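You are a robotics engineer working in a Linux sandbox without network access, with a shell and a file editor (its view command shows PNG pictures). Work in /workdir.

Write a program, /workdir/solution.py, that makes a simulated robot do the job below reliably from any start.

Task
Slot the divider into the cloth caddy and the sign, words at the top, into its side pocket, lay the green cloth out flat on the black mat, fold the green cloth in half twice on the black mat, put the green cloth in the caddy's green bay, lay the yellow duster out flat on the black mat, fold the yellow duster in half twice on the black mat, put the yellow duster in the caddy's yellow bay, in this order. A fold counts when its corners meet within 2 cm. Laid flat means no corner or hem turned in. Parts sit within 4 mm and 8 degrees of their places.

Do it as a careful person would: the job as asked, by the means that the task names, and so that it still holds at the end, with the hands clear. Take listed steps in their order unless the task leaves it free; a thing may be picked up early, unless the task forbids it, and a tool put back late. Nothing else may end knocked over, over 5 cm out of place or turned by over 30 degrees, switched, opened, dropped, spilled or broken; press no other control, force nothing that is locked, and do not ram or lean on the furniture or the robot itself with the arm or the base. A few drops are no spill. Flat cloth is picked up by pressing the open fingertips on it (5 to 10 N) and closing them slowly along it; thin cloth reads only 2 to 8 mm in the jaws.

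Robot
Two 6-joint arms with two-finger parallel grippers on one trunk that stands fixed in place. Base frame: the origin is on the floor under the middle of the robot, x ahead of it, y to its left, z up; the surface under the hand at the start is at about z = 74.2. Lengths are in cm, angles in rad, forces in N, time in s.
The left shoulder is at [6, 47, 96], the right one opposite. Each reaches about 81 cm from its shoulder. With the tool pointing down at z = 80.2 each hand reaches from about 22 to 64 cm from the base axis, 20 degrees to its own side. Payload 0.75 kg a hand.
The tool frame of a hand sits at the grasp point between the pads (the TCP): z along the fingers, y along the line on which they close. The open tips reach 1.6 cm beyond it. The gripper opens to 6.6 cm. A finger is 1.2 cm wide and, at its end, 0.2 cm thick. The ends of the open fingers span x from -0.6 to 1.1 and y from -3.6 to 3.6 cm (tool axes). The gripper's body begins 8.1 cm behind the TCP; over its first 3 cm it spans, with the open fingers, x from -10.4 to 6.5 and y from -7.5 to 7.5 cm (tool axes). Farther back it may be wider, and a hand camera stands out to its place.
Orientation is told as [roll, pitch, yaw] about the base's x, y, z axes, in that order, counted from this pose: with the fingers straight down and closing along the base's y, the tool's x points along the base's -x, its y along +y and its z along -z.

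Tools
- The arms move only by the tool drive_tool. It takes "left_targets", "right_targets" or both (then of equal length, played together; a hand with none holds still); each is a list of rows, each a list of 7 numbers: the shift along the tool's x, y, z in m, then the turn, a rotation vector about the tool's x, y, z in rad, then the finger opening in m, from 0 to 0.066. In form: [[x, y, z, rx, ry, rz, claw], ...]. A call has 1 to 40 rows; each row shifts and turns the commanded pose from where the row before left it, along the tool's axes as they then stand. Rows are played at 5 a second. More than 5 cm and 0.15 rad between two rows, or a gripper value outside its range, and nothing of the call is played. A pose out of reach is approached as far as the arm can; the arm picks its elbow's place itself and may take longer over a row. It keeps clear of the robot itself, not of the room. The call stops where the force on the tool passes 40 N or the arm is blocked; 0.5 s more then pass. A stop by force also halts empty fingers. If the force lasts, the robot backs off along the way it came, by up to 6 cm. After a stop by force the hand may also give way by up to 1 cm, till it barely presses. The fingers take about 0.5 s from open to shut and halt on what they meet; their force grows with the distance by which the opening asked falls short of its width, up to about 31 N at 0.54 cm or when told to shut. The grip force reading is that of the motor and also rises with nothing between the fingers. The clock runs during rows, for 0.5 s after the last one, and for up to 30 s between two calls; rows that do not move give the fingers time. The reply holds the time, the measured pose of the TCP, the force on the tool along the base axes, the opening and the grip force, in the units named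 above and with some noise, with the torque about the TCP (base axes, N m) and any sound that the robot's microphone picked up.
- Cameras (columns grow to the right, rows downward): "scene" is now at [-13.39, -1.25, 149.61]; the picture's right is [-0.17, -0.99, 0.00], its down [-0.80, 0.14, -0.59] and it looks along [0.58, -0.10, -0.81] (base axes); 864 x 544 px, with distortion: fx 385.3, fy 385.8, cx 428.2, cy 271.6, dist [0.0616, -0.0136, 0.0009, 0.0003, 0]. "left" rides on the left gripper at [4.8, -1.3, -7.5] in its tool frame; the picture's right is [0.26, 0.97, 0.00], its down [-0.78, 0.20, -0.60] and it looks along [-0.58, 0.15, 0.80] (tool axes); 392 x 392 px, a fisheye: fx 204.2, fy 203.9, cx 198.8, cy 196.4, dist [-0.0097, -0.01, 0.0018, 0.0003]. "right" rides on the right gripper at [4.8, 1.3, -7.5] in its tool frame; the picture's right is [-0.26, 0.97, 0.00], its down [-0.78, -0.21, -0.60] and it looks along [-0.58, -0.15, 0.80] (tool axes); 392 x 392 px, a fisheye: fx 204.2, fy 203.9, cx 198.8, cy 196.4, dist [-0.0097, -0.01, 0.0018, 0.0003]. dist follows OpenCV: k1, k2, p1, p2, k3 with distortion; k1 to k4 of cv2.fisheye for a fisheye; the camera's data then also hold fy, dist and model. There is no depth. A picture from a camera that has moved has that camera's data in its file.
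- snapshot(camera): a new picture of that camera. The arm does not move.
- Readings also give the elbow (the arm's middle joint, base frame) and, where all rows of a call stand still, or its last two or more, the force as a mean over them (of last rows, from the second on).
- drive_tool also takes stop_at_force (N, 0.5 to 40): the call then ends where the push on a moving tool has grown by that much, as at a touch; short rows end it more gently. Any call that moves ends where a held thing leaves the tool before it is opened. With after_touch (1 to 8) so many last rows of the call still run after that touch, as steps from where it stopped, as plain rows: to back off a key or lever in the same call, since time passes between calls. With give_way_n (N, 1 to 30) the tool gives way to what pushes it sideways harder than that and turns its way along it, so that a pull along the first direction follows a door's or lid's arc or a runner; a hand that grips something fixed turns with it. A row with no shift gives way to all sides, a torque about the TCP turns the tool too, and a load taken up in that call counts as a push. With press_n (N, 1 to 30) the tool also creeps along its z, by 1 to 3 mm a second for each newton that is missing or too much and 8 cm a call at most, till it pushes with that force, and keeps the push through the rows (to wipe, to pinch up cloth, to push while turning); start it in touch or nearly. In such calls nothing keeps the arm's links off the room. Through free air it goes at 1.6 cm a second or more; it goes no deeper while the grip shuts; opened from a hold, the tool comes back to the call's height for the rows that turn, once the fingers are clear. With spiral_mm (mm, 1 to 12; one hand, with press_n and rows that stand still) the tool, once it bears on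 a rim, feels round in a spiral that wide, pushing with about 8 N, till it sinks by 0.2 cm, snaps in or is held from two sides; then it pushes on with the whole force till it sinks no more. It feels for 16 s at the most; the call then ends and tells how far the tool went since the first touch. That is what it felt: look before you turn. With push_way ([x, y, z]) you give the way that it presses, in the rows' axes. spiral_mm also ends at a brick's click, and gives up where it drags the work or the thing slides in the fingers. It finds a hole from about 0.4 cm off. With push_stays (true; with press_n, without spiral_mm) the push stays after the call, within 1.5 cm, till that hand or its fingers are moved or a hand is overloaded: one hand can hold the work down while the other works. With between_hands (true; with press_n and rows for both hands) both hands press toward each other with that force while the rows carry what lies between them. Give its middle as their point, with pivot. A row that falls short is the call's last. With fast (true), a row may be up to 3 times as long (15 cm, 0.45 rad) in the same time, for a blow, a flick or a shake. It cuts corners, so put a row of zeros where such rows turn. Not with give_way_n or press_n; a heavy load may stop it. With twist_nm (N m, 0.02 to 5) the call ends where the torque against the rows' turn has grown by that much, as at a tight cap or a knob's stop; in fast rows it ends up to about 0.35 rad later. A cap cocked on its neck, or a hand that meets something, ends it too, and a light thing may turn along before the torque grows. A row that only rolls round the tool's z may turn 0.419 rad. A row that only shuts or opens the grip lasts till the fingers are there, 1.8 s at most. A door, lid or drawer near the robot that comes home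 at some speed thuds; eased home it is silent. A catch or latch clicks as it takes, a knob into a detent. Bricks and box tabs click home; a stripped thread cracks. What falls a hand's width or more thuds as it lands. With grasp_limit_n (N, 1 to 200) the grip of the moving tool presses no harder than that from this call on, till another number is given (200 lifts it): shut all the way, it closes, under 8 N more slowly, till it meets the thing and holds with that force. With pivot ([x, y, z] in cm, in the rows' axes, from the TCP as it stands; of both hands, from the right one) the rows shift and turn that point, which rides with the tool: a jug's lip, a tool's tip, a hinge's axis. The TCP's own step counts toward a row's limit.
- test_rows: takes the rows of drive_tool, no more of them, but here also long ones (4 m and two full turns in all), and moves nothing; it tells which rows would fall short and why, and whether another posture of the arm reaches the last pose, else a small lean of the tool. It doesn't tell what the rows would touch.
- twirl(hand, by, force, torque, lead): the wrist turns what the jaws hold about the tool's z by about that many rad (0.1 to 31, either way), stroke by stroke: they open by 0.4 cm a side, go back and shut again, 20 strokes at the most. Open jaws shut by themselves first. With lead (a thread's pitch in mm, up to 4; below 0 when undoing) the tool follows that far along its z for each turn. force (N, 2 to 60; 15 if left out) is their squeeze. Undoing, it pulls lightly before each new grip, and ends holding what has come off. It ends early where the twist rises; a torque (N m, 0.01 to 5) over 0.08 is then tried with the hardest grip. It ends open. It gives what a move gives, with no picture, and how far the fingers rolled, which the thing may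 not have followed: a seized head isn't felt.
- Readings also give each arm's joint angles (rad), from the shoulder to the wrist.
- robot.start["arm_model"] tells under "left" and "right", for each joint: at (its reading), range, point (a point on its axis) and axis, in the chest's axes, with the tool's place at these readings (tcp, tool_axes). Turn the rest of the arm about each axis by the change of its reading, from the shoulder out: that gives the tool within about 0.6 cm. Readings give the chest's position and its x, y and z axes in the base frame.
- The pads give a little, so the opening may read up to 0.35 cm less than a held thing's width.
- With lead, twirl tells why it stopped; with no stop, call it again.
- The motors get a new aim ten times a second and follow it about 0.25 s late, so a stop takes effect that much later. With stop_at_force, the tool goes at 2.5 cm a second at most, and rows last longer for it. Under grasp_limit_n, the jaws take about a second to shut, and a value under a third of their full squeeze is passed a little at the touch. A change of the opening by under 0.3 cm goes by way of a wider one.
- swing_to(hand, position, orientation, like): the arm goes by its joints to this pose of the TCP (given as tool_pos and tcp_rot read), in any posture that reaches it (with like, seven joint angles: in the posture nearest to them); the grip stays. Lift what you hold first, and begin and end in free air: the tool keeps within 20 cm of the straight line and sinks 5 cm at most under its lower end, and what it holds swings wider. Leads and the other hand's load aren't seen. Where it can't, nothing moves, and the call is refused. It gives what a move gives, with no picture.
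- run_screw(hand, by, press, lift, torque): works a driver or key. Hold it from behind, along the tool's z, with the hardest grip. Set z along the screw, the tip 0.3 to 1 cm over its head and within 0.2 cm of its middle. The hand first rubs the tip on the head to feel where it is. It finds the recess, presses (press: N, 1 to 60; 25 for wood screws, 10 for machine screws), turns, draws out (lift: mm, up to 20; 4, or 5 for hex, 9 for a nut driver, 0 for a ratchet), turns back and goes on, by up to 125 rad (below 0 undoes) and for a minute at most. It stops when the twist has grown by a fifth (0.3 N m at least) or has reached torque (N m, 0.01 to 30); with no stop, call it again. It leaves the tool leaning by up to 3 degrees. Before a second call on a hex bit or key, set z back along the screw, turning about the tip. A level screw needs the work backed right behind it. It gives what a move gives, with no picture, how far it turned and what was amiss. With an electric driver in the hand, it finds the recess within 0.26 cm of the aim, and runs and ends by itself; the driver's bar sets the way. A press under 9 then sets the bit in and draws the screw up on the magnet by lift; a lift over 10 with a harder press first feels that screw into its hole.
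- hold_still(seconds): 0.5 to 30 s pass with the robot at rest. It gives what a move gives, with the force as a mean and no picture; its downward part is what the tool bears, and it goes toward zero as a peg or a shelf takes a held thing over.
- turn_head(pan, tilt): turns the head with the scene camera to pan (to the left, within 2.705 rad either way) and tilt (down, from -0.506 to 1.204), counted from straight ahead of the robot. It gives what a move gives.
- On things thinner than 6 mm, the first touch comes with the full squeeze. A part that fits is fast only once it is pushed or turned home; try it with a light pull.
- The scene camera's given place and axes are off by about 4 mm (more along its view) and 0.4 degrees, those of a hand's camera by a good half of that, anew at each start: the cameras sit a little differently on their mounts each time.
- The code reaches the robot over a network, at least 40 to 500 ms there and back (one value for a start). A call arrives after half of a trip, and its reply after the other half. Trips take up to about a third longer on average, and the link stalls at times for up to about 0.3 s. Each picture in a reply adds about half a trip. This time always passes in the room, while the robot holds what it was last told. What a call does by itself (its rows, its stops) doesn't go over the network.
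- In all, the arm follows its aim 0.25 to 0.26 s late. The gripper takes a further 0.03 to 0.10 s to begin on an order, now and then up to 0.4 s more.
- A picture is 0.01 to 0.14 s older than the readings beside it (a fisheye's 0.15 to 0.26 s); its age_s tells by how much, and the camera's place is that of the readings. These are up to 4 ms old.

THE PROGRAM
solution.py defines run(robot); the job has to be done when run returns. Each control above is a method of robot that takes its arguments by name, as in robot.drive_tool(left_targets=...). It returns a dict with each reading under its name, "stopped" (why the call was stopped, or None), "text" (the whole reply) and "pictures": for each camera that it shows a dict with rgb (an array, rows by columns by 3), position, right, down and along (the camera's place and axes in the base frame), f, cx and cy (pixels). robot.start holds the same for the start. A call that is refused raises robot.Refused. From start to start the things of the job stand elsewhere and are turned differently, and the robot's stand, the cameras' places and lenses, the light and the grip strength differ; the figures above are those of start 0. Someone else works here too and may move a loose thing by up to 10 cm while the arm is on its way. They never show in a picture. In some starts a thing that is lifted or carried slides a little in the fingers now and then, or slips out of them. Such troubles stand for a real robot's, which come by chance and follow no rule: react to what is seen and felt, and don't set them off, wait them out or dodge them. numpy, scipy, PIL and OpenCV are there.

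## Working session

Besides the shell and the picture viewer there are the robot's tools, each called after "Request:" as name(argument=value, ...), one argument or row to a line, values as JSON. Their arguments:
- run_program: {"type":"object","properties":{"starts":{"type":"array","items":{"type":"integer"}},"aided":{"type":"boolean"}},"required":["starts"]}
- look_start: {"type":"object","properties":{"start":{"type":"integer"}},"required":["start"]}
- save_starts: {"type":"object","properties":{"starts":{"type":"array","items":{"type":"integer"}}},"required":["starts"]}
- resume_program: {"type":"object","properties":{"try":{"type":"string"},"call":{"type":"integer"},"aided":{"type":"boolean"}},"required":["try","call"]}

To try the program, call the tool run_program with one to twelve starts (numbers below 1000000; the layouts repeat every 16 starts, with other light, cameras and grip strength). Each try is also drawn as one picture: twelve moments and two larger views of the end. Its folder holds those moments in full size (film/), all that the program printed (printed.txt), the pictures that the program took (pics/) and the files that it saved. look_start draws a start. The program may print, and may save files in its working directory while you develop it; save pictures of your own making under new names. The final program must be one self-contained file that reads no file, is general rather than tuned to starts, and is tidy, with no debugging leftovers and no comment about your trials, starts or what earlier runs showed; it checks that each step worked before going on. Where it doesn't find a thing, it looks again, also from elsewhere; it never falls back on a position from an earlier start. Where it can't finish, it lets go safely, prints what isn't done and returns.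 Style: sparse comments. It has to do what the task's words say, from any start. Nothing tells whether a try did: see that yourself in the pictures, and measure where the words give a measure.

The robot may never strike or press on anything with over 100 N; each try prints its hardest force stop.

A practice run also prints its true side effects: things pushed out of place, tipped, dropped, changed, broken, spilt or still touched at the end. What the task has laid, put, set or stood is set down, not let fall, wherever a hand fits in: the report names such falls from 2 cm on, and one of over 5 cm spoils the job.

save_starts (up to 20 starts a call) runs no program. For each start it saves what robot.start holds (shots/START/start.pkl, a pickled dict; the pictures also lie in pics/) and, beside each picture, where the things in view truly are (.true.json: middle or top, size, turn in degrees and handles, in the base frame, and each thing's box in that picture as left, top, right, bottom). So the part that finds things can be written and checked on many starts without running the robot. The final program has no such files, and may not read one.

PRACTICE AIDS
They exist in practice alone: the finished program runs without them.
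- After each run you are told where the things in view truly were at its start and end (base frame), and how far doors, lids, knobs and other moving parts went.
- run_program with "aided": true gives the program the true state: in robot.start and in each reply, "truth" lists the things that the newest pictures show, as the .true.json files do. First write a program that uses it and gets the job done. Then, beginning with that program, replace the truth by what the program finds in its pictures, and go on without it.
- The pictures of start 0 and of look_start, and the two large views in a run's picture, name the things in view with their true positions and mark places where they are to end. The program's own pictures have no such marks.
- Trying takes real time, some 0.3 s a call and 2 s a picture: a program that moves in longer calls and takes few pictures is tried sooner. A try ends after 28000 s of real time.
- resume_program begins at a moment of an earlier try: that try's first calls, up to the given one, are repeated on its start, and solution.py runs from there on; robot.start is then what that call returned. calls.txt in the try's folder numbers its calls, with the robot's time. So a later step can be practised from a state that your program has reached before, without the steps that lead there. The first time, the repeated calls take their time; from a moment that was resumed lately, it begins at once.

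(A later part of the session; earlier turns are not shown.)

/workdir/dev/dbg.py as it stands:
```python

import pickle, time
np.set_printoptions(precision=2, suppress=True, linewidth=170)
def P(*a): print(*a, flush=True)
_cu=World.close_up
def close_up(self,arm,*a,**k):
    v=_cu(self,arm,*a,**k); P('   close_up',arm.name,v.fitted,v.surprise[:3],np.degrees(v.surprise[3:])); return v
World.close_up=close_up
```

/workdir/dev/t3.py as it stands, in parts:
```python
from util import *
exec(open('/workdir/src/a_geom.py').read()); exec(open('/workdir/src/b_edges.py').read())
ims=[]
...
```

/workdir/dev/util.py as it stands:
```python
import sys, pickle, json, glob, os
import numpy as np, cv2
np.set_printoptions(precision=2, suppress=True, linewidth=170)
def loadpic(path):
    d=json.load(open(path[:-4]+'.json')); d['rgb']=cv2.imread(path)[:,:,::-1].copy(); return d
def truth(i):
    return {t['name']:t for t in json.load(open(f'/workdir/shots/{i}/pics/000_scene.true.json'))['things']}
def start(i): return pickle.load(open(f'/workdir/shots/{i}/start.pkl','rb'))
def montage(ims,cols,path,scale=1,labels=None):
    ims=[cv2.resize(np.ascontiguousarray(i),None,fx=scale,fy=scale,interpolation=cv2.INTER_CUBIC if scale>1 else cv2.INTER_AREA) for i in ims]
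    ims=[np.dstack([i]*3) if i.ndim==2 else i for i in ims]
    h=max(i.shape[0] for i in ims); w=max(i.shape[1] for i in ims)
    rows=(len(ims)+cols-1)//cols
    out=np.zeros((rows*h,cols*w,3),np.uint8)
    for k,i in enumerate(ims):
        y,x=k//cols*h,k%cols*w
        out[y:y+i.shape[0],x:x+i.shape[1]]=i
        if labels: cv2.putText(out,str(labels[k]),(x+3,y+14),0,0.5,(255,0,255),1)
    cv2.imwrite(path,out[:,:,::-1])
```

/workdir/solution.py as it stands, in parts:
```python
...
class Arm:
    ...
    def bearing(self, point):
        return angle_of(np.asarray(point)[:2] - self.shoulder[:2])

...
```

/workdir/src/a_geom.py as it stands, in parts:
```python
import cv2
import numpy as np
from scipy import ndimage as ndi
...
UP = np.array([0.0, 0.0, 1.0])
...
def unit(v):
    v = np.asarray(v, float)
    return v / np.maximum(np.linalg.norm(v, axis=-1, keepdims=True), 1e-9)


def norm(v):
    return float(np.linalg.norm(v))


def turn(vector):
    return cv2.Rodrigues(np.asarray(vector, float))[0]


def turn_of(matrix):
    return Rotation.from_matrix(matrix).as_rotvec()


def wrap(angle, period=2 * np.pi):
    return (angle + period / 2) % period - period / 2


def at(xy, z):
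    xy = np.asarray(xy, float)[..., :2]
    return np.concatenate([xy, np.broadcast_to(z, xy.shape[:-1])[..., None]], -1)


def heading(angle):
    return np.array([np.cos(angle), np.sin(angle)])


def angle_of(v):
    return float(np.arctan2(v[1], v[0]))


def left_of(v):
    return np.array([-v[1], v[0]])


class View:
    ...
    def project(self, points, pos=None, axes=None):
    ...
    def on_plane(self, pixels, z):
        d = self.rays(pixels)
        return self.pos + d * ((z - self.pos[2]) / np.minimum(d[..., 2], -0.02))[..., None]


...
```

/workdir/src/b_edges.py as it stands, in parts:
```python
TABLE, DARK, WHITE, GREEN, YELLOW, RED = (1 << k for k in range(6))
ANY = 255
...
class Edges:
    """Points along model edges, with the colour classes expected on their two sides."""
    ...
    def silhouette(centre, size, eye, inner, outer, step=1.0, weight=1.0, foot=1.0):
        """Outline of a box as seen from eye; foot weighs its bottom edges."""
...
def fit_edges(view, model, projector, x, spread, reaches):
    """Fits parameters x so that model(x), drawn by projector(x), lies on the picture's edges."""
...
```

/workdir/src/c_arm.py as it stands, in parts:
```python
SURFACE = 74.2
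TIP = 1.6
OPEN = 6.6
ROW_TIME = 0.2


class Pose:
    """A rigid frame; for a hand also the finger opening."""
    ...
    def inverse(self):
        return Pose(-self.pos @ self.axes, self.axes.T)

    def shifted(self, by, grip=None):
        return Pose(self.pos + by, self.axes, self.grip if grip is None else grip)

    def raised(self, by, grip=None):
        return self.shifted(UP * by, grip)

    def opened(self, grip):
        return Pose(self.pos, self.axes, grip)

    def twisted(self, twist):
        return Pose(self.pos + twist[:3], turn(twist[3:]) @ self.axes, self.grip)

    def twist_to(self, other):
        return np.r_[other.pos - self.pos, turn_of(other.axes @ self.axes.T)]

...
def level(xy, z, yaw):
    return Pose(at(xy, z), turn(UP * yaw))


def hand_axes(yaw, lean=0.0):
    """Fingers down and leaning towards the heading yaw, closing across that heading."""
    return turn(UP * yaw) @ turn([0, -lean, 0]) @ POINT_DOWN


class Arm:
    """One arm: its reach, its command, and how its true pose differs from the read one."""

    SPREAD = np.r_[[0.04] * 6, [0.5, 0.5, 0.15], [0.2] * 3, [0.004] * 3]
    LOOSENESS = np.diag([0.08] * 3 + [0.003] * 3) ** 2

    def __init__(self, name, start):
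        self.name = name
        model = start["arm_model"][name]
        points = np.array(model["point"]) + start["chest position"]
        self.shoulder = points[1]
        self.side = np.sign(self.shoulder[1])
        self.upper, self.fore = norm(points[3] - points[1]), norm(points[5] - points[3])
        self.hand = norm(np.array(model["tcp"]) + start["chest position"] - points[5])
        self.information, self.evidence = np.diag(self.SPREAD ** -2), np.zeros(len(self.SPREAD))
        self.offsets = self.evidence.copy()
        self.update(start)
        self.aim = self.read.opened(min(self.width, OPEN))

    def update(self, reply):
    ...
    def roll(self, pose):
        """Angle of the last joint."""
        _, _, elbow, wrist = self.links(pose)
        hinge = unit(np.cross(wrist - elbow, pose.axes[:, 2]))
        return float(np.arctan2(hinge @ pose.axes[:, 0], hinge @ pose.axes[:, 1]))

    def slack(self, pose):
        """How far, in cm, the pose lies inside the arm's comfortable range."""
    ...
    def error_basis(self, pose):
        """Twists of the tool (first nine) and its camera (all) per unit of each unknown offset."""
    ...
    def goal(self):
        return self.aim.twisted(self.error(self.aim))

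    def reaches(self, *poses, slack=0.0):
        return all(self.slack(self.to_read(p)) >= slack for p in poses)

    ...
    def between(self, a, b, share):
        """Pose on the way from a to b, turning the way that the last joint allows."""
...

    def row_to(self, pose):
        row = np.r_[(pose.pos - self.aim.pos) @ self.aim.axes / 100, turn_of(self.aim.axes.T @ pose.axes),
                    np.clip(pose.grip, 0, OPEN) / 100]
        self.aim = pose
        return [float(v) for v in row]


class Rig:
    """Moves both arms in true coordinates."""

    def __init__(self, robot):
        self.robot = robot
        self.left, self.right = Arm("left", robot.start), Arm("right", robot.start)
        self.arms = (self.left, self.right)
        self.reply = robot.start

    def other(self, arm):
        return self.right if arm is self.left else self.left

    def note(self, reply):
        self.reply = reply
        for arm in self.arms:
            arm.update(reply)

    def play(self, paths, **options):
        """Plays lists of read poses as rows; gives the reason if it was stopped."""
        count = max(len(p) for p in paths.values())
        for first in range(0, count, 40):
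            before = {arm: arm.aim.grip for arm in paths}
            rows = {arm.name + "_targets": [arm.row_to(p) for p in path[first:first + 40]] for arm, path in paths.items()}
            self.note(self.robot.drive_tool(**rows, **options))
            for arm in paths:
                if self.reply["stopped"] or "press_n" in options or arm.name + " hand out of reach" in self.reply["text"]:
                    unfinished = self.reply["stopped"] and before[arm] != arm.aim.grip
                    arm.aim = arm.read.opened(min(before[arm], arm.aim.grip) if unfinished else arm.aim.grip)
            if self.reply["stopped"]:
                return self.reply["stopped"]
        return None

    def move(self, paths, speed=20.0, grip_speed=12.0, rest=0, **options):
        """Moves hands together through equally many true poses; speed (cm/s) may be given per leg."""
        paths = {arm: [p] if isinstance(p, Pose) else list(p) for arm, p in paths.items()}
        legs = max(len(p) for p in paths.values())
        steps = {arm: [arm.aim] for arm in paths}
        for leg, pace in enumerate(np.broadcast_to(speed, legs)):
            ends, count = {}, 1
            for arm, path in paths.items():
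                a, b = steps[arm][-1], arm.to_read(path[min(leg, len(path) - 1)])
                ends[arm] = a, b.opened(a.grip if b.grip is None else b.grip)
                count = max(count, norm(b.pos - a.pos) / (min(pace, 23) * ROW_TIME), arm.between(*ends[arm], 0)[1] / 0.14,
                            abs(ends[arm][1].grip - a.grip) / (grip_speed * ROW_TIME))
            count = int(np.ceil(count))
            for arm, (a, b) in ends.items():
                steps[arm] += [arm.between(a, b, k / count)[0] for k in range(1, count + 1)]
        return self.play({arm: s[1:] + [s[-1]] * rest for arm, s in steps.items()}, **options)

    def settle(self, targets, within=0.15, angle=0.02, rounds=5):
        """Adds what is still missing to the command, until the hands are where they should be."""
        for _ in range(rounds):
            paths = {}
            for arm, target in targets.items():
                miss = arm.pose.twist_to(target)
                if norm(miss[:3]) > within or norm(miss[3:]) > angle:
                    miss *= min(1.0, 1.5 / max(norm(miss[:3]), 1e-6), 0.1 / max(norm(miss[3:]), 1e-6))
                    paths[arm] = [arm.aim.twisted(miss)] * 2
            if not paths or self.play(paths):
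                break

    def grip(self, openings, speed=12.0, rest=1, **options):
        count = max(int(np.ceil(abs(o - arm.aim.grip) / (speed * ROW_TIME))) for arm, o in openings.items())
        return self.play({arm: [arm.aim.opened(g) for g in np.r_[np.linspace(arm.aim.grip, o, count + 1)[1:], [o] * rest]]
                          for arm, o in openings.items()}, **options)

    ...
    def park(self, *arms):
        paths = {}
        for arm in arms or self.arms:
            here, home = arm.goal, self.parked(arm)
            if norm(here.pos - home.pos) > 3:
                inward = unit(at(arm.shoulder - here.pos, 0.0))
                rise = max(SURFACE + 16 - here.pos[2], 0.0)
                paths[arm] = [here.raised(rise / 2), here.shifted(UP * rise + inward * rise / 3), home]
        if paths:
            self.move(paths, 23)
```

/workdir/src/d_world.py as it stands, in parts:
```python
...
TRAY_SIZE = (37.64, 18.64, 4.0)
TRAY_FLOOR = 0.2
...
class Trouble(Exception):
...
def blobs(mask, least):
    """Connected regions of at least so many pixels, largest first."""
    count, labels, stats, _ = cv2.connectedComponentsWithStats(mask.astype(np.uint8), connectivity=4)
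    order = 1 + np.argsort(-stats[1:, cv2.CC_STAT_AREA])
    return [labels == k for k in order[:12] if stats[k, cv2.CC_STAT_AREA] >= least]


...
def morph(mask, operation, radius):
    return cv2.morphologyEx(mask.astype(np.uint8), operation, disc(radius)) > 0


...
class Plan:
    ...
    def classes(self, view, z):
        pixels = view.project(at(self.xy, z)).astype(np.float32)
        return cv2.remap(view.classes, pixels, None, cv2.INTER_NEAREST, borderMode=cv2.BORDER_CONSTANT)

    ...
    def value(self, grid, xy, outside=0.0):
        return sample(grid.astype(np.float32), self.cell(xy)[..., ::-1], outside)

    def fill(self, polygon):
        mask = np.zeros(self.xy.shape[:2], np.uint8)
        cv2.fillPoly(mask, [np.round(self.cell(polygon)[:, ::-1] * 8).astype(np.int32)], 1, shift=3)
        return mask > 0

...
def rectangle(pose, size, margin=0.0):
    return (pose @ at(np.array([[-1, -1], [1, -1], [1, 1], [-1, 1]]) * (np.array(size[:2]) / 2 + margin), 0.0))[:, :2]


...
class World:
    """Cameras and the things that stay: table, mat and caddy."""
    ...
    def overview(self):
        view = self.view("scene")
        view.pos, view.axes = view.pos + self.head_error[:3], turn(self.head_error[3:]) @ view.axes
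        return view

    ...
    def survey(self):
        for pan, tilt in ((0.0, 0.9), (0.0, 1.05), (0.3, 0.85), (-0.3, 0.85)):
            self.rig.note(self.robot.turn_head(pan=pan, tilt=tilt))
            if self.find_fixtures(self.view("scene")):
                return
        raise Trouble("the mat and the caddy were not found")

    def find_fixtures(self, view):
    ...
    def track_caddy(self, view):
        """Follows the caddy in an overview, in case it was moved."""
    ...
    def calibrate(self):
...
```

```bash
cd /workdir; python3 - <<'EOF'
s=open('src/c_arm.py').read()
s=s.replace('''    LOOSENESS = np.diag([0.08] * 3 + [0.003] * 3) ** 2
''','''    LOOSENESS = np.diag([0.08] * 3 + [0.003] * 3) ** 2
    FRICTION = np.array([4.0, 10.0, 5.5, 1.0, 1.0, 5.0]) / 1000
''')
s=s.replace('''        self.aim = self.read.opened(min(self.width, OPEN))
''','''        self.aim = self.sent = self.read.opened(min(self.width, OPEN))
        self.trim, self.lead = np.zeros(6), np.zeros(6)
''')
a=s.index('    def row_to(self, pose):'); b=s.index('class Rig:')
s=s[:a]+'''    def overcome(self, twist, pose):
        """Leads each joint's command by its friction, the way that it is to move."""
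        jacobian = self.error_basis(pose)[:, :6]
        step = np.linalg.solve(jacobian, twist)
        self.lead = np.clip(self.lead + 5 * np.sign(step) * np.maximum(np.abs(step) - 3e-4, 0), -self.FRICTION, self.FRICTION)
        return jacobian @ self.lead

    def row_to(self, pose):
        command = pose.twisted(self.trim + self.overcome(self.aim.twist_to(pose), pose))
        shift, spin = (command.pos - self.sent.pos) @ self.sent.axes, turn_of(self.sent.axes.T @ command.axes)
        shift, spin = shift * min(1.0, 4.95 / max(norm(shift), 1e-9)), spin * min(1.0, 0.148 / max(norm(spin), 1e-9))
        self.aim, self.sent = pose, self.sent @ Pose(shift, turn(spin))
        return [float(v) for v in (*(shift / 100), *spin, np.clip(pose.grip, 0, OPEN) / 100)]

    def resume(self, sent, grip):
        self.sent, self.aim = sent, self.read.opened(grip)

    def body(self, grip):
        """Points on the outside of the hand, in the tool's frame."""
        fingers = [[x, side * (grip / 2 + y), z] for side in (-1, 1) for z, wide, thick in
                   ((TIP, 0.6, 0.2), (0, 0.8, 1.0), (-1.5, 1.0, 1.8), (-3, 1.3, 3.2), (-4.5, 1.8, 4.2), (-6.5, 2.0, 4.2))
                   for x in (-wide, wide) for y in (0, thick)]
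        rail = [[x, y, z] for x in (-3.5, 3.5) for y in np.linspace(-7.5, 7.5, 7) for z in (-8.1, -11.5)]
        camera = [[x, y - 1.3 * self.side, z] for x in (3.5, 6.5) for y in (-1.4, 1.4) for z in (-6.4, -9)]
        bracket = [[x, y, z] for x in (-7, -10.4) for y in (-2.5, 2.5) for z in (-8.1, -12)]
        wrist = [[x, y, z] for x in (-3, 3) for y in (-3.5, 3.5) for z in (-15, -19, -23)]
        return np.array(fingers + rail + camera + bracket + wrist)


'''+s[b:]
a=s.index('    def play(self'); b=s.index('    def move(self')
s=s[:a]+'''    def play(self, paths, press_way=None, **options):
        """Plays lists of read poses as rows; gives the reason if it was stopped."""
        for first in range(0, max(len(p) for p in paths.values()), 40):
            rows, trails, grips = {}, {}, {}
            for arm, path in paths.items():
                if press_way is not None:
                    options["push_way"] = [float(v) for v in press_way @ arm.sent.axes]
                rows[arm.name + "_targets"], trails[arm], grips[arm] = [], [arm.sent], [arm.aim.grip]
                for pose in path[first:first + 40]:
                    rows[arm.name + "_targets"].append(arm.row_to(pose))
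                    trails[arm].append(arm.sent)
                    grips[arm].append(pose.grip)
            self.note(self.robot.drive_tool(**rows, **options))
            stopped = self.reply["stopped"]
            for arm in paths:
                number = re.search(r"row (\\d+)", stopped or "")
                row = min(int(number.group(1)), len(trails[arm]) - 1) if number else len(trails[arm]) - 1
                if stopped and "row's line" in stopped:
                    end = trails[arm][row]
                    way = unit(end.pos - trails[arm][row - 1].pos)
                    arm.resume(end.shifted(way * ((arm.read.pos - end.pos) @ way)), grips[arm][row])
                elif stopped or arm.name + " hand out of reach" in self.reply["text"]:
                    arm.resume(arm.read, grips[arm][row])
                elif "press_n" in options:
                    way = arm.sent.axes[:, 2] if press_way is None else press_way
                    arm.resume(arm.sent.shifted(way * ((arm.read.pos - arm.sent.pos) @ way + 0.4)), grips[arm][row])
            if stopped:
                return stopped
        return None

'''+s[b:]
a=s.index('    def settle(self'); b=s.index('    def grip(self')
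s=s[:a]+'''    def settle(self, *arms, within=0.2, angle=0.025, rounds=3, weights=(1, 1, 1)):
        """Trims the command in free air until the hands rest where they are aimed."""
        for _ in range(rounds):
            paths = {}
            for arm in arms:
                miss = arm.read.twist_to(arm.aim)
                if norm(miss[:3] * weights) > within or norm(miss[3:]) > angle:
                    miss *= min(0.8, 1.5 / max(norm(miss[:3]), 1e-6), 0.1 / max(norm(miss[3:]), 1e-6))
                    arm.trim = np.clip(arm.trim + miss, -TRIM_LIMIT, TRIM_LIMIT)
                    arm.overcome(miss, arm.aim)
                    paths[arm] = [arm.aim] * 2
            if not paths or self.play(paths):
                break

'''+s[b:]
s=s.replace("ROW_TIME = 0.2\n","ROW_TIME = 0.2\nTRIM_LIMIT = np.array([3.0] * 3 + [0.15] * 3)\n")
s=s.replace("(min(pace, 23) * ROW_TIME), arm.between(*ends[arm], 0)[1] / 0.14","(pace * ROW_TIME), arm.between(*ends[arm], 0)[1] / 0.13").replace("self.move(paths, 23)","self.move(paths, 22)")
open('src/c_arm.py','w').write(s)
s=open('src/a_geom.py').read()
s=s.replace("import cv2\n","import re\n\nimport cv2\n",1)
open('src/a_geom.py','w').write(s)
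EOF
cat > src/e_plates.py <<'EOF'


class Plate:
    """A rigid slab; its frame is centred, with x along its width, y through it and z up."""

    def __init__(self, name, size, colour, seat, mouth, holds):
        self.name, self.size, self.colour = name, np.array(size), colour
        self.seat, self.mouth, self.holds = seat, mouth, holds
        self.corners = np.array([[x, y, z] for x in (-1, 1) for y in (-1, 1) for z in (-1, 1)]) * self.size / 2
        self.pose = None

    def edges(self, pose, eye, step=0.4):
        return Edges.silhouette(np.zeros(3), self.size, pose.inverse() @ eye, self.colour, ANY ^ self.colour, step)

    def distance(self, points, pose=None):
        return box_distance(points, self.pose if pose is None else pose, self.size)

    def outline(self, view, pose):
        mask = np.zeros(view.classes.shape, np.uint8)
        pixels = view.project(pose @ self.edges(pose, view.pos, 0.6).points)
        cv2.fillConvexPoly(mask, cv2.convexHull(np.round(np.clip(pixels, -2000, 2000) * 8).astype(np.int32)), 1, shift=3)
        return mask > 0

    def refine(self, view, pose, freedom, spread, reaches):
        """Fits the outline with the pose free to move by the twists in freedom."""
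        def placed(x):
            return pose.twisted(x @ freedom)

        x, fitted, _ = fit_edges(view, lambda x: self.edges(placed(x), view.pos),
                                 lambda x: lambda p: view.project(placed(x) @ p), np.zeros(len(spread)), spread, reaches)
        return placed(x), fitted

    def match(self, view, pose, mask, known):
        drawn = self.outline(view, pose) & known
        return (drawn & mask).sum() / max((drawn | mask).sum(), 1)


def box_distance(points, pose, size):
    beyond = np.abs(pose.inverse() @ points) - np.asarray(size) / 2
    return float((np.linalg.norm(np.maximum(beyond, 0), axis=-1) + np.minimum(beyond.max(-1), 0)).min())


ON_TABLE = np.eye(6)[[0, 1, 5]]
STANDING, ON_SIDE, LYING = np.eye(3), turn([0, np.pi / 2, 0]), turn([np.pi / 2, 0, 0])


class Fitter:
    """Puts the divider and the sign in their places."""

    def __init__(self, world):
        self.world, self.rig = world, world.rig
        self.divider = Plate("divider", (17.8, 1.2, 5.0), RED, level((0, 0), 2.7, np.pi / 2), 3.8, (-3.2, -4.2, -5.2))
        self.sign = Plate("sign", (5.0, 1.2, 7.0), WHITE, level((0, -10.32), 3.7, 0.0), 2.8, (0.0, -0.8))
        self.plates = (self.divider, self.sign)

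    def find(self, plate, view):
        """The plate at rest on the table, or None."""
        world = self.world
        mask = view.classes == plate.colour
        if plate.colour == WHITE:
            tray = world.caddy @ Pose([0, -1, 1.8])
            mask &= ~Plate("caddy", np.add(TRAY_SIZE, (1.5, 3.5, 0.5)), WHITE, None, 0, ()).outline(view, tray)
            mask = morph(morph(mask, cv2.MORPH_OPEN, 1), cv2.MORPH_CLOSE, 2)
        hiding = RED | GREEN | YELLOW if plate.colour == WHITE else WHITE | GREEN | YELLOW
        best = 0.55, None
        for blob in blobs(mask, 40):
            middle = view.on_plane(np.argwhere(blob)[:, ::-1].mean(0), SURFACE + 2.5)
            if world.plan.value(world.table, middle) < 0.5 or blob.sum() > 150 * (view.focal[0] / norm(middle - view.pos)) ** 2:
                continue
            if plate.colour == RED:
                blob = mask & (ndi.distance_transform_edt(~blob) < 7 * view.focal[0] / norm(middle - view.pos))
            known = blob | ((view.classes > 0) & ((view.classes & hiding) == 0))
            pixels = np.argwhere(blob)[:, ::-1]
            for rest in (STANDING, LYING, ON_SIDE)[:3 if plate is self.sign else 2]:
                z = SURFACE + np.abs(rest[2] @ plate.size) / 2
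                spots = view.on_plane(pixels[::max(1, len(pixels) // 300)], z)
                centre = cv2.minAreaRect(spots[:, :2].astype(np.float32))[0]
                guesses = [Pose(at(centre, z), turn(UP * yaw) @ rest) for yaw in np.arange(0, np.pi, np.pi / 18)]
                if plate.pose is not None and abs(abs(plate.pose.axes[2] @ rest[2]) - 1) < 0.01:
                    guesses.append(plate.pose)
                guesses.sort(key=lambda g: -plate.match(view, g, blob, known))
                for guess in guesses[:3]:
                    pose, _ = plate.refine(view, guess, ON_TABLE, [3, 3, 0.3], (12, 6, 3, 2))
                    score = plate.match(view, pose, blob, known) + 0.03 * (rest is STANDING)
                    if score > best[0]:
                        best = score, pose
        return best[1]

    def look(self):
        view = self.world.overview()
        self.world.track_caddy(view)
        for plate in self.plates:
            plate.pose = self.seated(plate, view) or self.find(plate, view)
        self.cloths = self.world.plan.classes(view, SURFACE + 1) & (GREEN | YELLOW) > 0
        self.cloths &= ~self.world.plan.fill(rectangle(self.world.caddy, TRAY_SIZE, 2))

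    def seated(self, plate, view):
        """The plate's pose if it stands at or just above its seat."""
        seat = self.world.caddy @ plate.seat
        for rise in (0.0, 1.5, 3.0):
            pose, _ = plate.refine(view, seat.raised(rise), np.eye(6), [0.15, 0.15, 2, 0.1, 0.1, 0.02], (5, 3, 2))
            drawn = plate.outline(view, pose)
            if (view.classes[drawn] == plate.colour).mean() > 0.8:
                return pose
        return None

    def clearance(self, arm, pose, plate):
        points = pose @ arm.body(pose.grip)
        gaps = [other.distance(points) for other in self.plates if other is not plate and other.pose is not None]
        return min(gaps + [box_distance(points, self.world.caddy @ Pose([0, -1, 1.8]), np.add(TRAY_SIZE, (0, 2, 0)))])

    def grasps(self, arm, plate, pose):
        """Ways of taking a standing plate by its top edge, the best first."""
        found = []
        top = pose.pos[2] + np.abs(pose.axes[2] @ plate.size) / 2
        for yaw in angle_of(left_of(pose.axes[:, 1])) + np.array([0, np.pi]):
            for hold in plate.holds:
                for lean in np.arange(0, 0.65, 0.1):
                    grasp = Pose(at(pose.pos[:2] + hold * heading(yaw), top - 0.7), hand_axes(yaw, lean), 3.6)
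                    if arm.reaches(grasp, grasp.raised(5.5), slack=0.3):
                        gap = min(self.clearance(arm, grasp.raised(z), plate) for z in (0, 2, 4))
                        if gap > 0.3:
                            found.append((lean + 0.15 * abs(hold) + 0.3 * abs(arm.roll(grasp)) + max(1.5 - gap, 0), grasp))
        return [grasp for _, grasp in sorted(found, key=lambda f: f[0])]

    def approach(self, arm, pose):
        here = arm.goal
        height = max(pose.pos[2], SURFACE + 14)
        path = [pose]
        if norm((here.pos - pose.pos)[:2]) > 4:
            over = pose.raised(height - pose.pos[2])
            while not arm.reaches(over) and norm(over.pos - pose.pos) < 20:
                over = over.shifted(unit(at(arm.shoulder - pose.pos, 0.0)))
            path = [here.raised(max(height - here.pos[2], 0))] * (here.pos[2] < height - 1) + [over, pose]
        self.rig.move({arm: path})

    def pick(self, arm, plate):
        """Takes the plate and lifts it a little; gives its pose in the hand, or None."""
        rig = self.rig
        for _ in range(3):
            grasps = self.grasps(arm, plate, plate.pose)
            if not grasps:
                return None
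            self.approach(arm, grasps[0].raised(5))
            rig.settle(arm)
            view = self.world.close_up(arm)
            expected, plate.pose = plate.pose, self.find(plate, view)
            if plate.pose is None or abs(plate.pose.axes[2, 1]) > 0.5:
                return None
            if norm(plate.pose.pos - expected.pos) < 1.0 and abs(plate.pose.axes[:, 1] @ expected.axes[:, 1]) > 0.99:
                break
        grasps = self.grasps(arm, plate, plate.pose)
        if not grasps:
            return None
        grasp = grasps[0].twisted(view.tool.twist_to(arm.pose))
        rig.move({arm: [grasp.raised(4), grasp]}, 8)
        rig.settle(arm, within=0.15)
        rig.grip({arm: 1.9})
        rig.grip({arm: 0.0}, 4, rest=2)
        if not self.holding(arm):
            rig.grip({arm: 3.6})
            rig.move({arm: arm.goal.raised(5)})
            return None
        held = arm.pose.inverse() @ plate.pose
        held = held.shifted([0, -held.pos[1], 0])
        rig.move({arm: arm.goal.raised(1.5)}, 6)
        return self.in_hand(arm, plate, held)[0]

    def holding(self, arm):
        return 0.6 < arm.width < 1.6

    def in_hand(self, arm, plate, held):
        """The plate's pose in the hand as the hand's camera shows it, and that picture."""
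        if not self.holding(arm):
            return None, None
        view = self.world.close_up(arm, learn=False)
        freedom = np.kron(np.eye(2), view.tool.axes.T)
        pose = view.tool @ held
        freedom[3:, :3] = np.cross(view.tool.axes.T, pose.pos - view.tool.pos)
        pose, fitted = plate.refine(view, pose, freedom, [1.5, 0.3, 1.5, 0.03, 0.3, 0.03], (24, 16, 8, 4, 2, 2))
        return view.tool.inverse() @ pose, view

    def upright(self, arm, held, pose):
        """Tool pose that puts the held plate at pose, whichever face is to the front."""
        poses = [(pose @ Pose(np.zeros(3), turn(UP * half)) @ held.inverse()).opened(0.0) for half in (0, np.pi)]
        return min(poses, key=lambda p: abs(arm.roll(p)) + 3 * max(-arm.slack(p), 0))

    def carry(self, arm, plate, held, target):
        """Lifts the plate over what is in its way and brings it above target."""
        here = arm.goal
        bottom = lambda tool: (tool @ held @ plate.corners)[:, 2].min()
        height = SURFACE + (8.2 if plate is self.divider else 6.5)
        up = here.raised(max(height - bottom(here), 0))
        while not arm.reaches(up) and norm(up.pos - here.pos) < 14:
            up = up.shifted(0.5 * unit(at(arm.shoulder - here.pos, 0.0)))
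        return self.rig.move({arm: [up, target.raised(max(height - bottom(target), 0)), target]}, (10, 15, 8))

    def insert(self, plate, held):
        rig, arm, world = self.rig, self.rig.right, self.world
        seat = world.caddy @ plate.seat
        depth = plate.mouth - TRAY_FLOOR
        beside = seat.shifted(world.caddy.axes @ [0, -5 * (plate is self.sign), depth + 2.2])
        self.carry(arm, plate, held, self.upright(arm, held, beside))
        for attempt in range(5):
            held, view = self.in_hand(arm, plate, held)
            if held is None:
                return False
            rig.move({arm: self.upright(arm, held, seat.raised(depth + 1.6))}, 6)
            view = world.close_up(arm, learn=False)
            target = self.upright(arm, held, seat).twisted(view.tool.twist_to(arm.pose))
            rig.move({arm: target.raised(depth + 0.7)}, 3)
            rig.settle(arm, within=0.08, angle=0.007, rounds=6, weights=(1, 1, 0.2))
            P('   miss',arm.pose.twist_to(target.raised(depth+.7))*[1,1,1,57,57,57])
            rig.move({arm: target.raised(depth - 1.2)}, 2.5, stop_at_force=7)
            P('   down',arm.pose.twist_to(target)*[1,1,1,57,57,57],depth,rig.reply['stopped'],arm.force)
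            if arm.pose.pos[2] - target.pos[2] > depth - 0.7:
                rig.play({arm: [arm.aim] * 5}, press_way=-UP, press_n=8, spiral_mm=5)
                P('   spiral',arm.pose.twist_to(target)*[1,1,1,57,57,57],rig.reply['text'].split('\n')[-2:])
            if arm.pose.pos[2] - target.pos[2] < depth - 0.7:
                rig.play({arm: [arm.aim] * 15}, press_way=-UP, press_n=8)
                P('   press',arm.pose.twist_to(target)*[1,1,1,57,57,57],arm.force)
            if arm.pose.pos[2] - target.pos[2] < 0.6:
                rig.grip({arm: 2.6}, 4)
                rig.move({arm: arm.goal.raised(7)}, 10)
                return True
            rig.move({arm: [arm.goal.raised(target.pos[2] + depth + 2.2 - arm.goal.pos[2]), self.upright(arm, held, beside)]}, 6)
        return False

    def hand_across(self, plate):
        """The left hand stands the plate where the right one can take it."""
        rig, arm, world = self.rig, self.rig.left, self.world
        held = self.pick(arm, plate)
        if held is not None:
            free = world.plan.distance(self.cloths)
            places = []
            for x in np.arange(-13, 8, 2.5):
                for y in np.arange(-9, 10, 3.0):
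                    for yaw in np.radians([70, 90, 110]):
                        place = world.mat @ level((x, y), plate.size[2] / 2, yaw)
                        tool = self.upright(arm, held, place)
                        line = place @ np.outer(np.linspace(-0.5, 0.5, 9), [plate.size[0], 0, 0])
                        gaps = [p.distance(line) for p in self.plates if p is not plate and p.pose is not None]
                        gap = min(gaps + [world.plan.value(free, line).min(), 2 * self.clearance(arm, tool.opened(3.6), plate)])
                        if gap > 2 and arm.reaches(tool, tool.raised(6)):
                            places.append((norm(place.pos - rig.right.shoulder) + 2 * max(6 - gap, 0), place, tool))
            places = (p for p in sorted(places, key=lambda p: p[0]) if self.grasps(rig.right, plate, p[1]))
            _, place, tool = next(places, (0, plate.pose, self.upright(arm, held, plate.pose)))
            self.carry(arm, plate, held, tool.raised(2))
            held = self.in_hand(arm, plate, held)[0]
            if held is not None:
                self.set_down(arm, self.upright(arm, held, place))
        rig.park(arm)

    def set_down(self, arm, tool):
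        rig = self.rig
        rig.move({arm: tool.raised(1.2)}, 6)
        rig.settle(arm)
        rig.move({arm: tool.raised(-0.7)}, 2.5, stop_at_force=6)
        rig.grip({arm: 3.2}, 3)
        rig.move({arm: arm.goal.raised(5)}, 8)

    def place(self, plate):
        rig = self.rig
        for _ in range(6):
            self.look()
            P(plate.name, None if plate.pose is None else (plate.pose.pos, np.degrees(plate.pose.yaw), plate.pose.axes[2]))
            if plate.pose is None:
                continue
            if norm(plate.pose.pos - (self.world.caddy @ plate.seat).pos) < 0.5:
                return
            if not self.grasps(rig.right, plate, plate.pose):
                self.hand_across(plate)
                continue
            held = self.pick(rig.right, plate)
            if held is not None:
                self.insert(plate, held)
            rig.park()
        raise Trouble(f"the {plate.name} is not in its place")
EOF
cat >> dev/dbg.py <<'EOF'
_k=[0]
def save(name,im):
    _k[0]+=1; cv2.imwrite(f'd{_k[0]:03d}_{name}.png',np.ascontiguousarray(im[:,:,::-1]))
def dots(im,px,c=(255,0,255),r=1):
    for q in np.reshape(px,(-1,2)):
        if abs(q).max()<5000: cv2.circle(im,(int(round(q[0])),int(round(q[1]))),r,c,-1)
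    return im
_play=Rig.play
def play(self,paths,*a,**k):
    r=_play(self,paths,*a,**k)
    x=[l for l in self.reply['text'].split('\n') if not l.startswith(('left_','right_','chest','head','time')) and 'joints allow' not in l and "row's line" not in l]
    if x: P('   !',self.reply['time'],x)
    return r
Rig.play=play
if 'Fitter' in globals():
    _ih=Fitter.in_hand
    def in_hand(self,arm,plate,held):
        h,v=_ih(self,arm,plate,held)
        if h is not None:
            P('   in_hand',h.pos,held.twist_to(h)*[1,1,1,57,57,57],arm.width)
            pose=v.tool@h; save('held',dots(v.rgb.copy(),v.project(pose@plate.edges(pose,v.pos).points)))
        else: P('   LOST',arm.width)
        return h,v
    Fitter.in_hand=in_hand
EOF
cat > dev/p_plates.py <<'EOF'
def run(robot):
    rig=Rig(robot); w=World(rig); rig.park(); w.survey()
    w.calibrate()
    f=Fitter(w)
    try:
        f.place(f.divider); P('T',rig.reply['time']); f.place(f.sign)
    except Trouble as e: P('TROUBLE',e)
    print('\n'*1500)
EOF
cat > dev/t8.py <<'EOF'
from util import *
import time
for f in sorted(glob.glob('/workdir/src/[a-e]_*.py')): exec(open(f).read())
class R: pass
for i in range(16):
    r=R(); r.start=s=start(i); t=truth(i); r.snapshot=lambda camera:s
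    w=World(Rig(r)); ok=w.find_fixtures(w.view('scene'))
    if not ok: print(i,'no fixtures'); continue
    f=Fitter(w); t0=time.time(); f.look(); off=w.mat.pos-t['black mat']['top']
    o=[]
    for p,n in ((f.divider,'red divider'),(f.sign,'white sign')):
        if p.pose is None: o.append(None); continue
        g=f.grasps(w.rig.right,p,p.pose)
        o.append((p.pose.pos-off-t[n]['centre'],round(np.degrees(wrap(p.pose.yaw-np.radians(t[n]['yaw']),np.pi)),1).item(),len(g),len(f.grasps(w.rig.left,p,p.pose))))
    print(i,off[:2],o,round(time.time()-t0,1))
EOF
cd dev; python3 t8.py
```

```text
0 no fixtures
1 no fixtures
2 [0.17 1.16] [(array([0.11, 0.01, 0.  ]), -0.6, 4, 0), (array([ 0.18, -0.  ,  0.  ]), 1.5, 0, 19)] 0.6
3 no fixtures
4 no fixtures
5 no fixtures
6 no fixtures
7 no fixtures
8 no fixtures
9 [-0.32  0.46] [(array([ 0.1 , -0.01,  0.  ]), 0.9, 0, 0), (array([ 0.04, -0.03,  0.  ]), -7.6, 13, 0)] 0.4
10 no fixtures
11 no fixtures
12 no fixtures
13 no fixtures
14 [-0.43 -0.34] [(array([ 0.13, -0.02,  0.  ]), -0.1, 0, 8), (array([ 0.1 , -0.02,  0.  ]), -1.7, 16, 0)] 0.5
15 no fixtures
```

```bash
cd /workdir; python3 - <<'EOF'
s=open('src/e_plates.py').read()
a=s.index("            for hold in plate.holds:"); b=s.index("        return [grasp for _, grasp in sorted")
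s=s[:a]+'''            outward = np.sign(left_of(heading(yaw)) @ heading(arm.bearing(pose.pos)))
            for hold, lean, cant in product(plate.holds, np.arange(0, 0.65, 0.1), (0, 0.1, 0.2, 0.3, 0.4)):
                axes = turn(at(heading(yaw), 0.0) * cant * outward) @ hand_axes(yaw, lean)
                grasp = Pose(at(pose.pos[:2] + hold * heading(yaw), top - 0.7), axes, 3.6)
                if arm.reaches(grasp, slack=0.4) and arm.reaches(grasp.raised(5), slack=0.1):
                    gap = min(self.clearance(arm, grasp.raised(z), plate) for z in (0, 2, 4))
                    if gap > 0.3:
                        cost = lean + 3 * cant + 0.15 * abs(hold) + 0.3 * abs(arm.roll(grasp)) + max(1.5 - gap, 0)
                        found.append((cost, grasp))
'''+s[b:]
s=s.replace('''        held = held.shifted([0, -held.pos[1], 0])
''','''        # the pads square the plate up
        square = turn(np.cross(held.axes[:, 1], [0, np.sign(held.axes[1, 1]), 0]))
        held = Pose(square @ held.pos * [1, 0, 1], square @ held.axes)
''')
open('src/e_plates.py','w').write(s)
s=open('src/a_geom.py').read()
s=s.replace("import re\n","import re\nfrom itertools import product\n",1)
open('src/a_geom.py','w').write(s)
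EOF
cat > dev/t8.py <<'EOF'
from util import *
import time
for f in sorted(glob.glob('/workdir/src/[a-e]_*.py')): exec(open(f).read())
class R: pass
for i,pic in [(i,glob.glob(f'/workdir/runs/00[345]_start{i}/pics/003_scene.png')[0]) for i in (0,1,2,3,4,8,13)]+[(9,None),(14,None)]:
    r=R(); r.start=s=start(i); t=truth(i); 
    if pic: s['pictures']['scene']=loadpic(pic)
    r.snapshot=lambda camera:s
    w=World(Rig(r)); ok=w.find_fixtures(w.view('scene'))
    if not ok: print(i,'no fixtures'); continue
    f=Fitter(w); t0=time.time(); f.look(); off=w.mat.pos-t['black mat']['top']
    o=[]
    for p,n in ((f.divider,'red divider'),(f.sign,'white sign')):
        if p.pose is None: o.append(None); continue
        g=f.grasps(w.rig.right,p,p.pose)
        o.append((p.pose.pos-off-t[n]['centre'],round(np.degrees(wrap(p.pose.yaw-np.radians(t[n]['yaw']),np.pi)),1).item(),len(g),len(f.grasps(w.rig.left,p,p.pose))))
    print(i,off[:2],o,round(time.time()-t0,1))
EOF
cd dev; python3 t8.py; cd ..; cat src/[a-e]_*.py dev/dbg.py dev/p_plates.py > solution.py
```

```text
0 [0.15 0.29] [(array([0.15, 0.  , 0.  ]), 0.3, 75, 71), (array([ 0.12, -0.04,  0.  ]), 0.3, 55, 24)] 1.2
1 [-0.12 -0.13] [(array([ 0.07, -0.04,  0.  ]), -0.3, 34, 0), (array([ 0.1 , -0.14,  0.  ]), 6.1, 140, 23)] 1.1
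2 [0.11 1.2 ] [(array([ 0.08, -0.02,  0.  ]), -0.5, 60, 13), (array([ 0.18, -0.03,  0.  ]), -0.7, 0, 135)] 1.1
3 [-0.18 -0.75] [(array([ 0.16, -0.06,  0.  ]), -0.8, 10, 99), (array([ 0.03, -0.06,  0.  ]), -1.2, 65, 0)] 1.0
4 [-0.21 -0.48] [(array([0.15, 0.  , 0.  ]), -0.2, 87, 37), (array([ 0.2 , -0.07,  0.  ]), -2.6, 58, 0)] 1.2
8 [-0.49  0.5 ] [(array([0.12, 0.01, 0.  ]), 0.2, 103, 0), (array([ 0.14, -0.12,  0.  ]), 0.5, 55, 54)] 1.0
13 [0.71 1.16] [(array([ 0.1 , -0.02,  0.  ]), 0.3, 14, 93), (array([ 0.12, -0.06,  0.  ]), -3.5, 90, 51)] 1.2
9 [-0.32  0.46] [(array([ 0.1 , -0.01,  0.  ]), 0.9, 74, 0), (array([ 0.04, -0.03,  0.  ]), -7.6, 85, 18)] 1.0
14 [-0.43 -0.34] [(array([ 0.13, -0.02,  0.  ]), -0.1, 41, 61), (array([ 0.1 , -0.02,  0.  ]), -1.7, 92, 23)] 1.1
```

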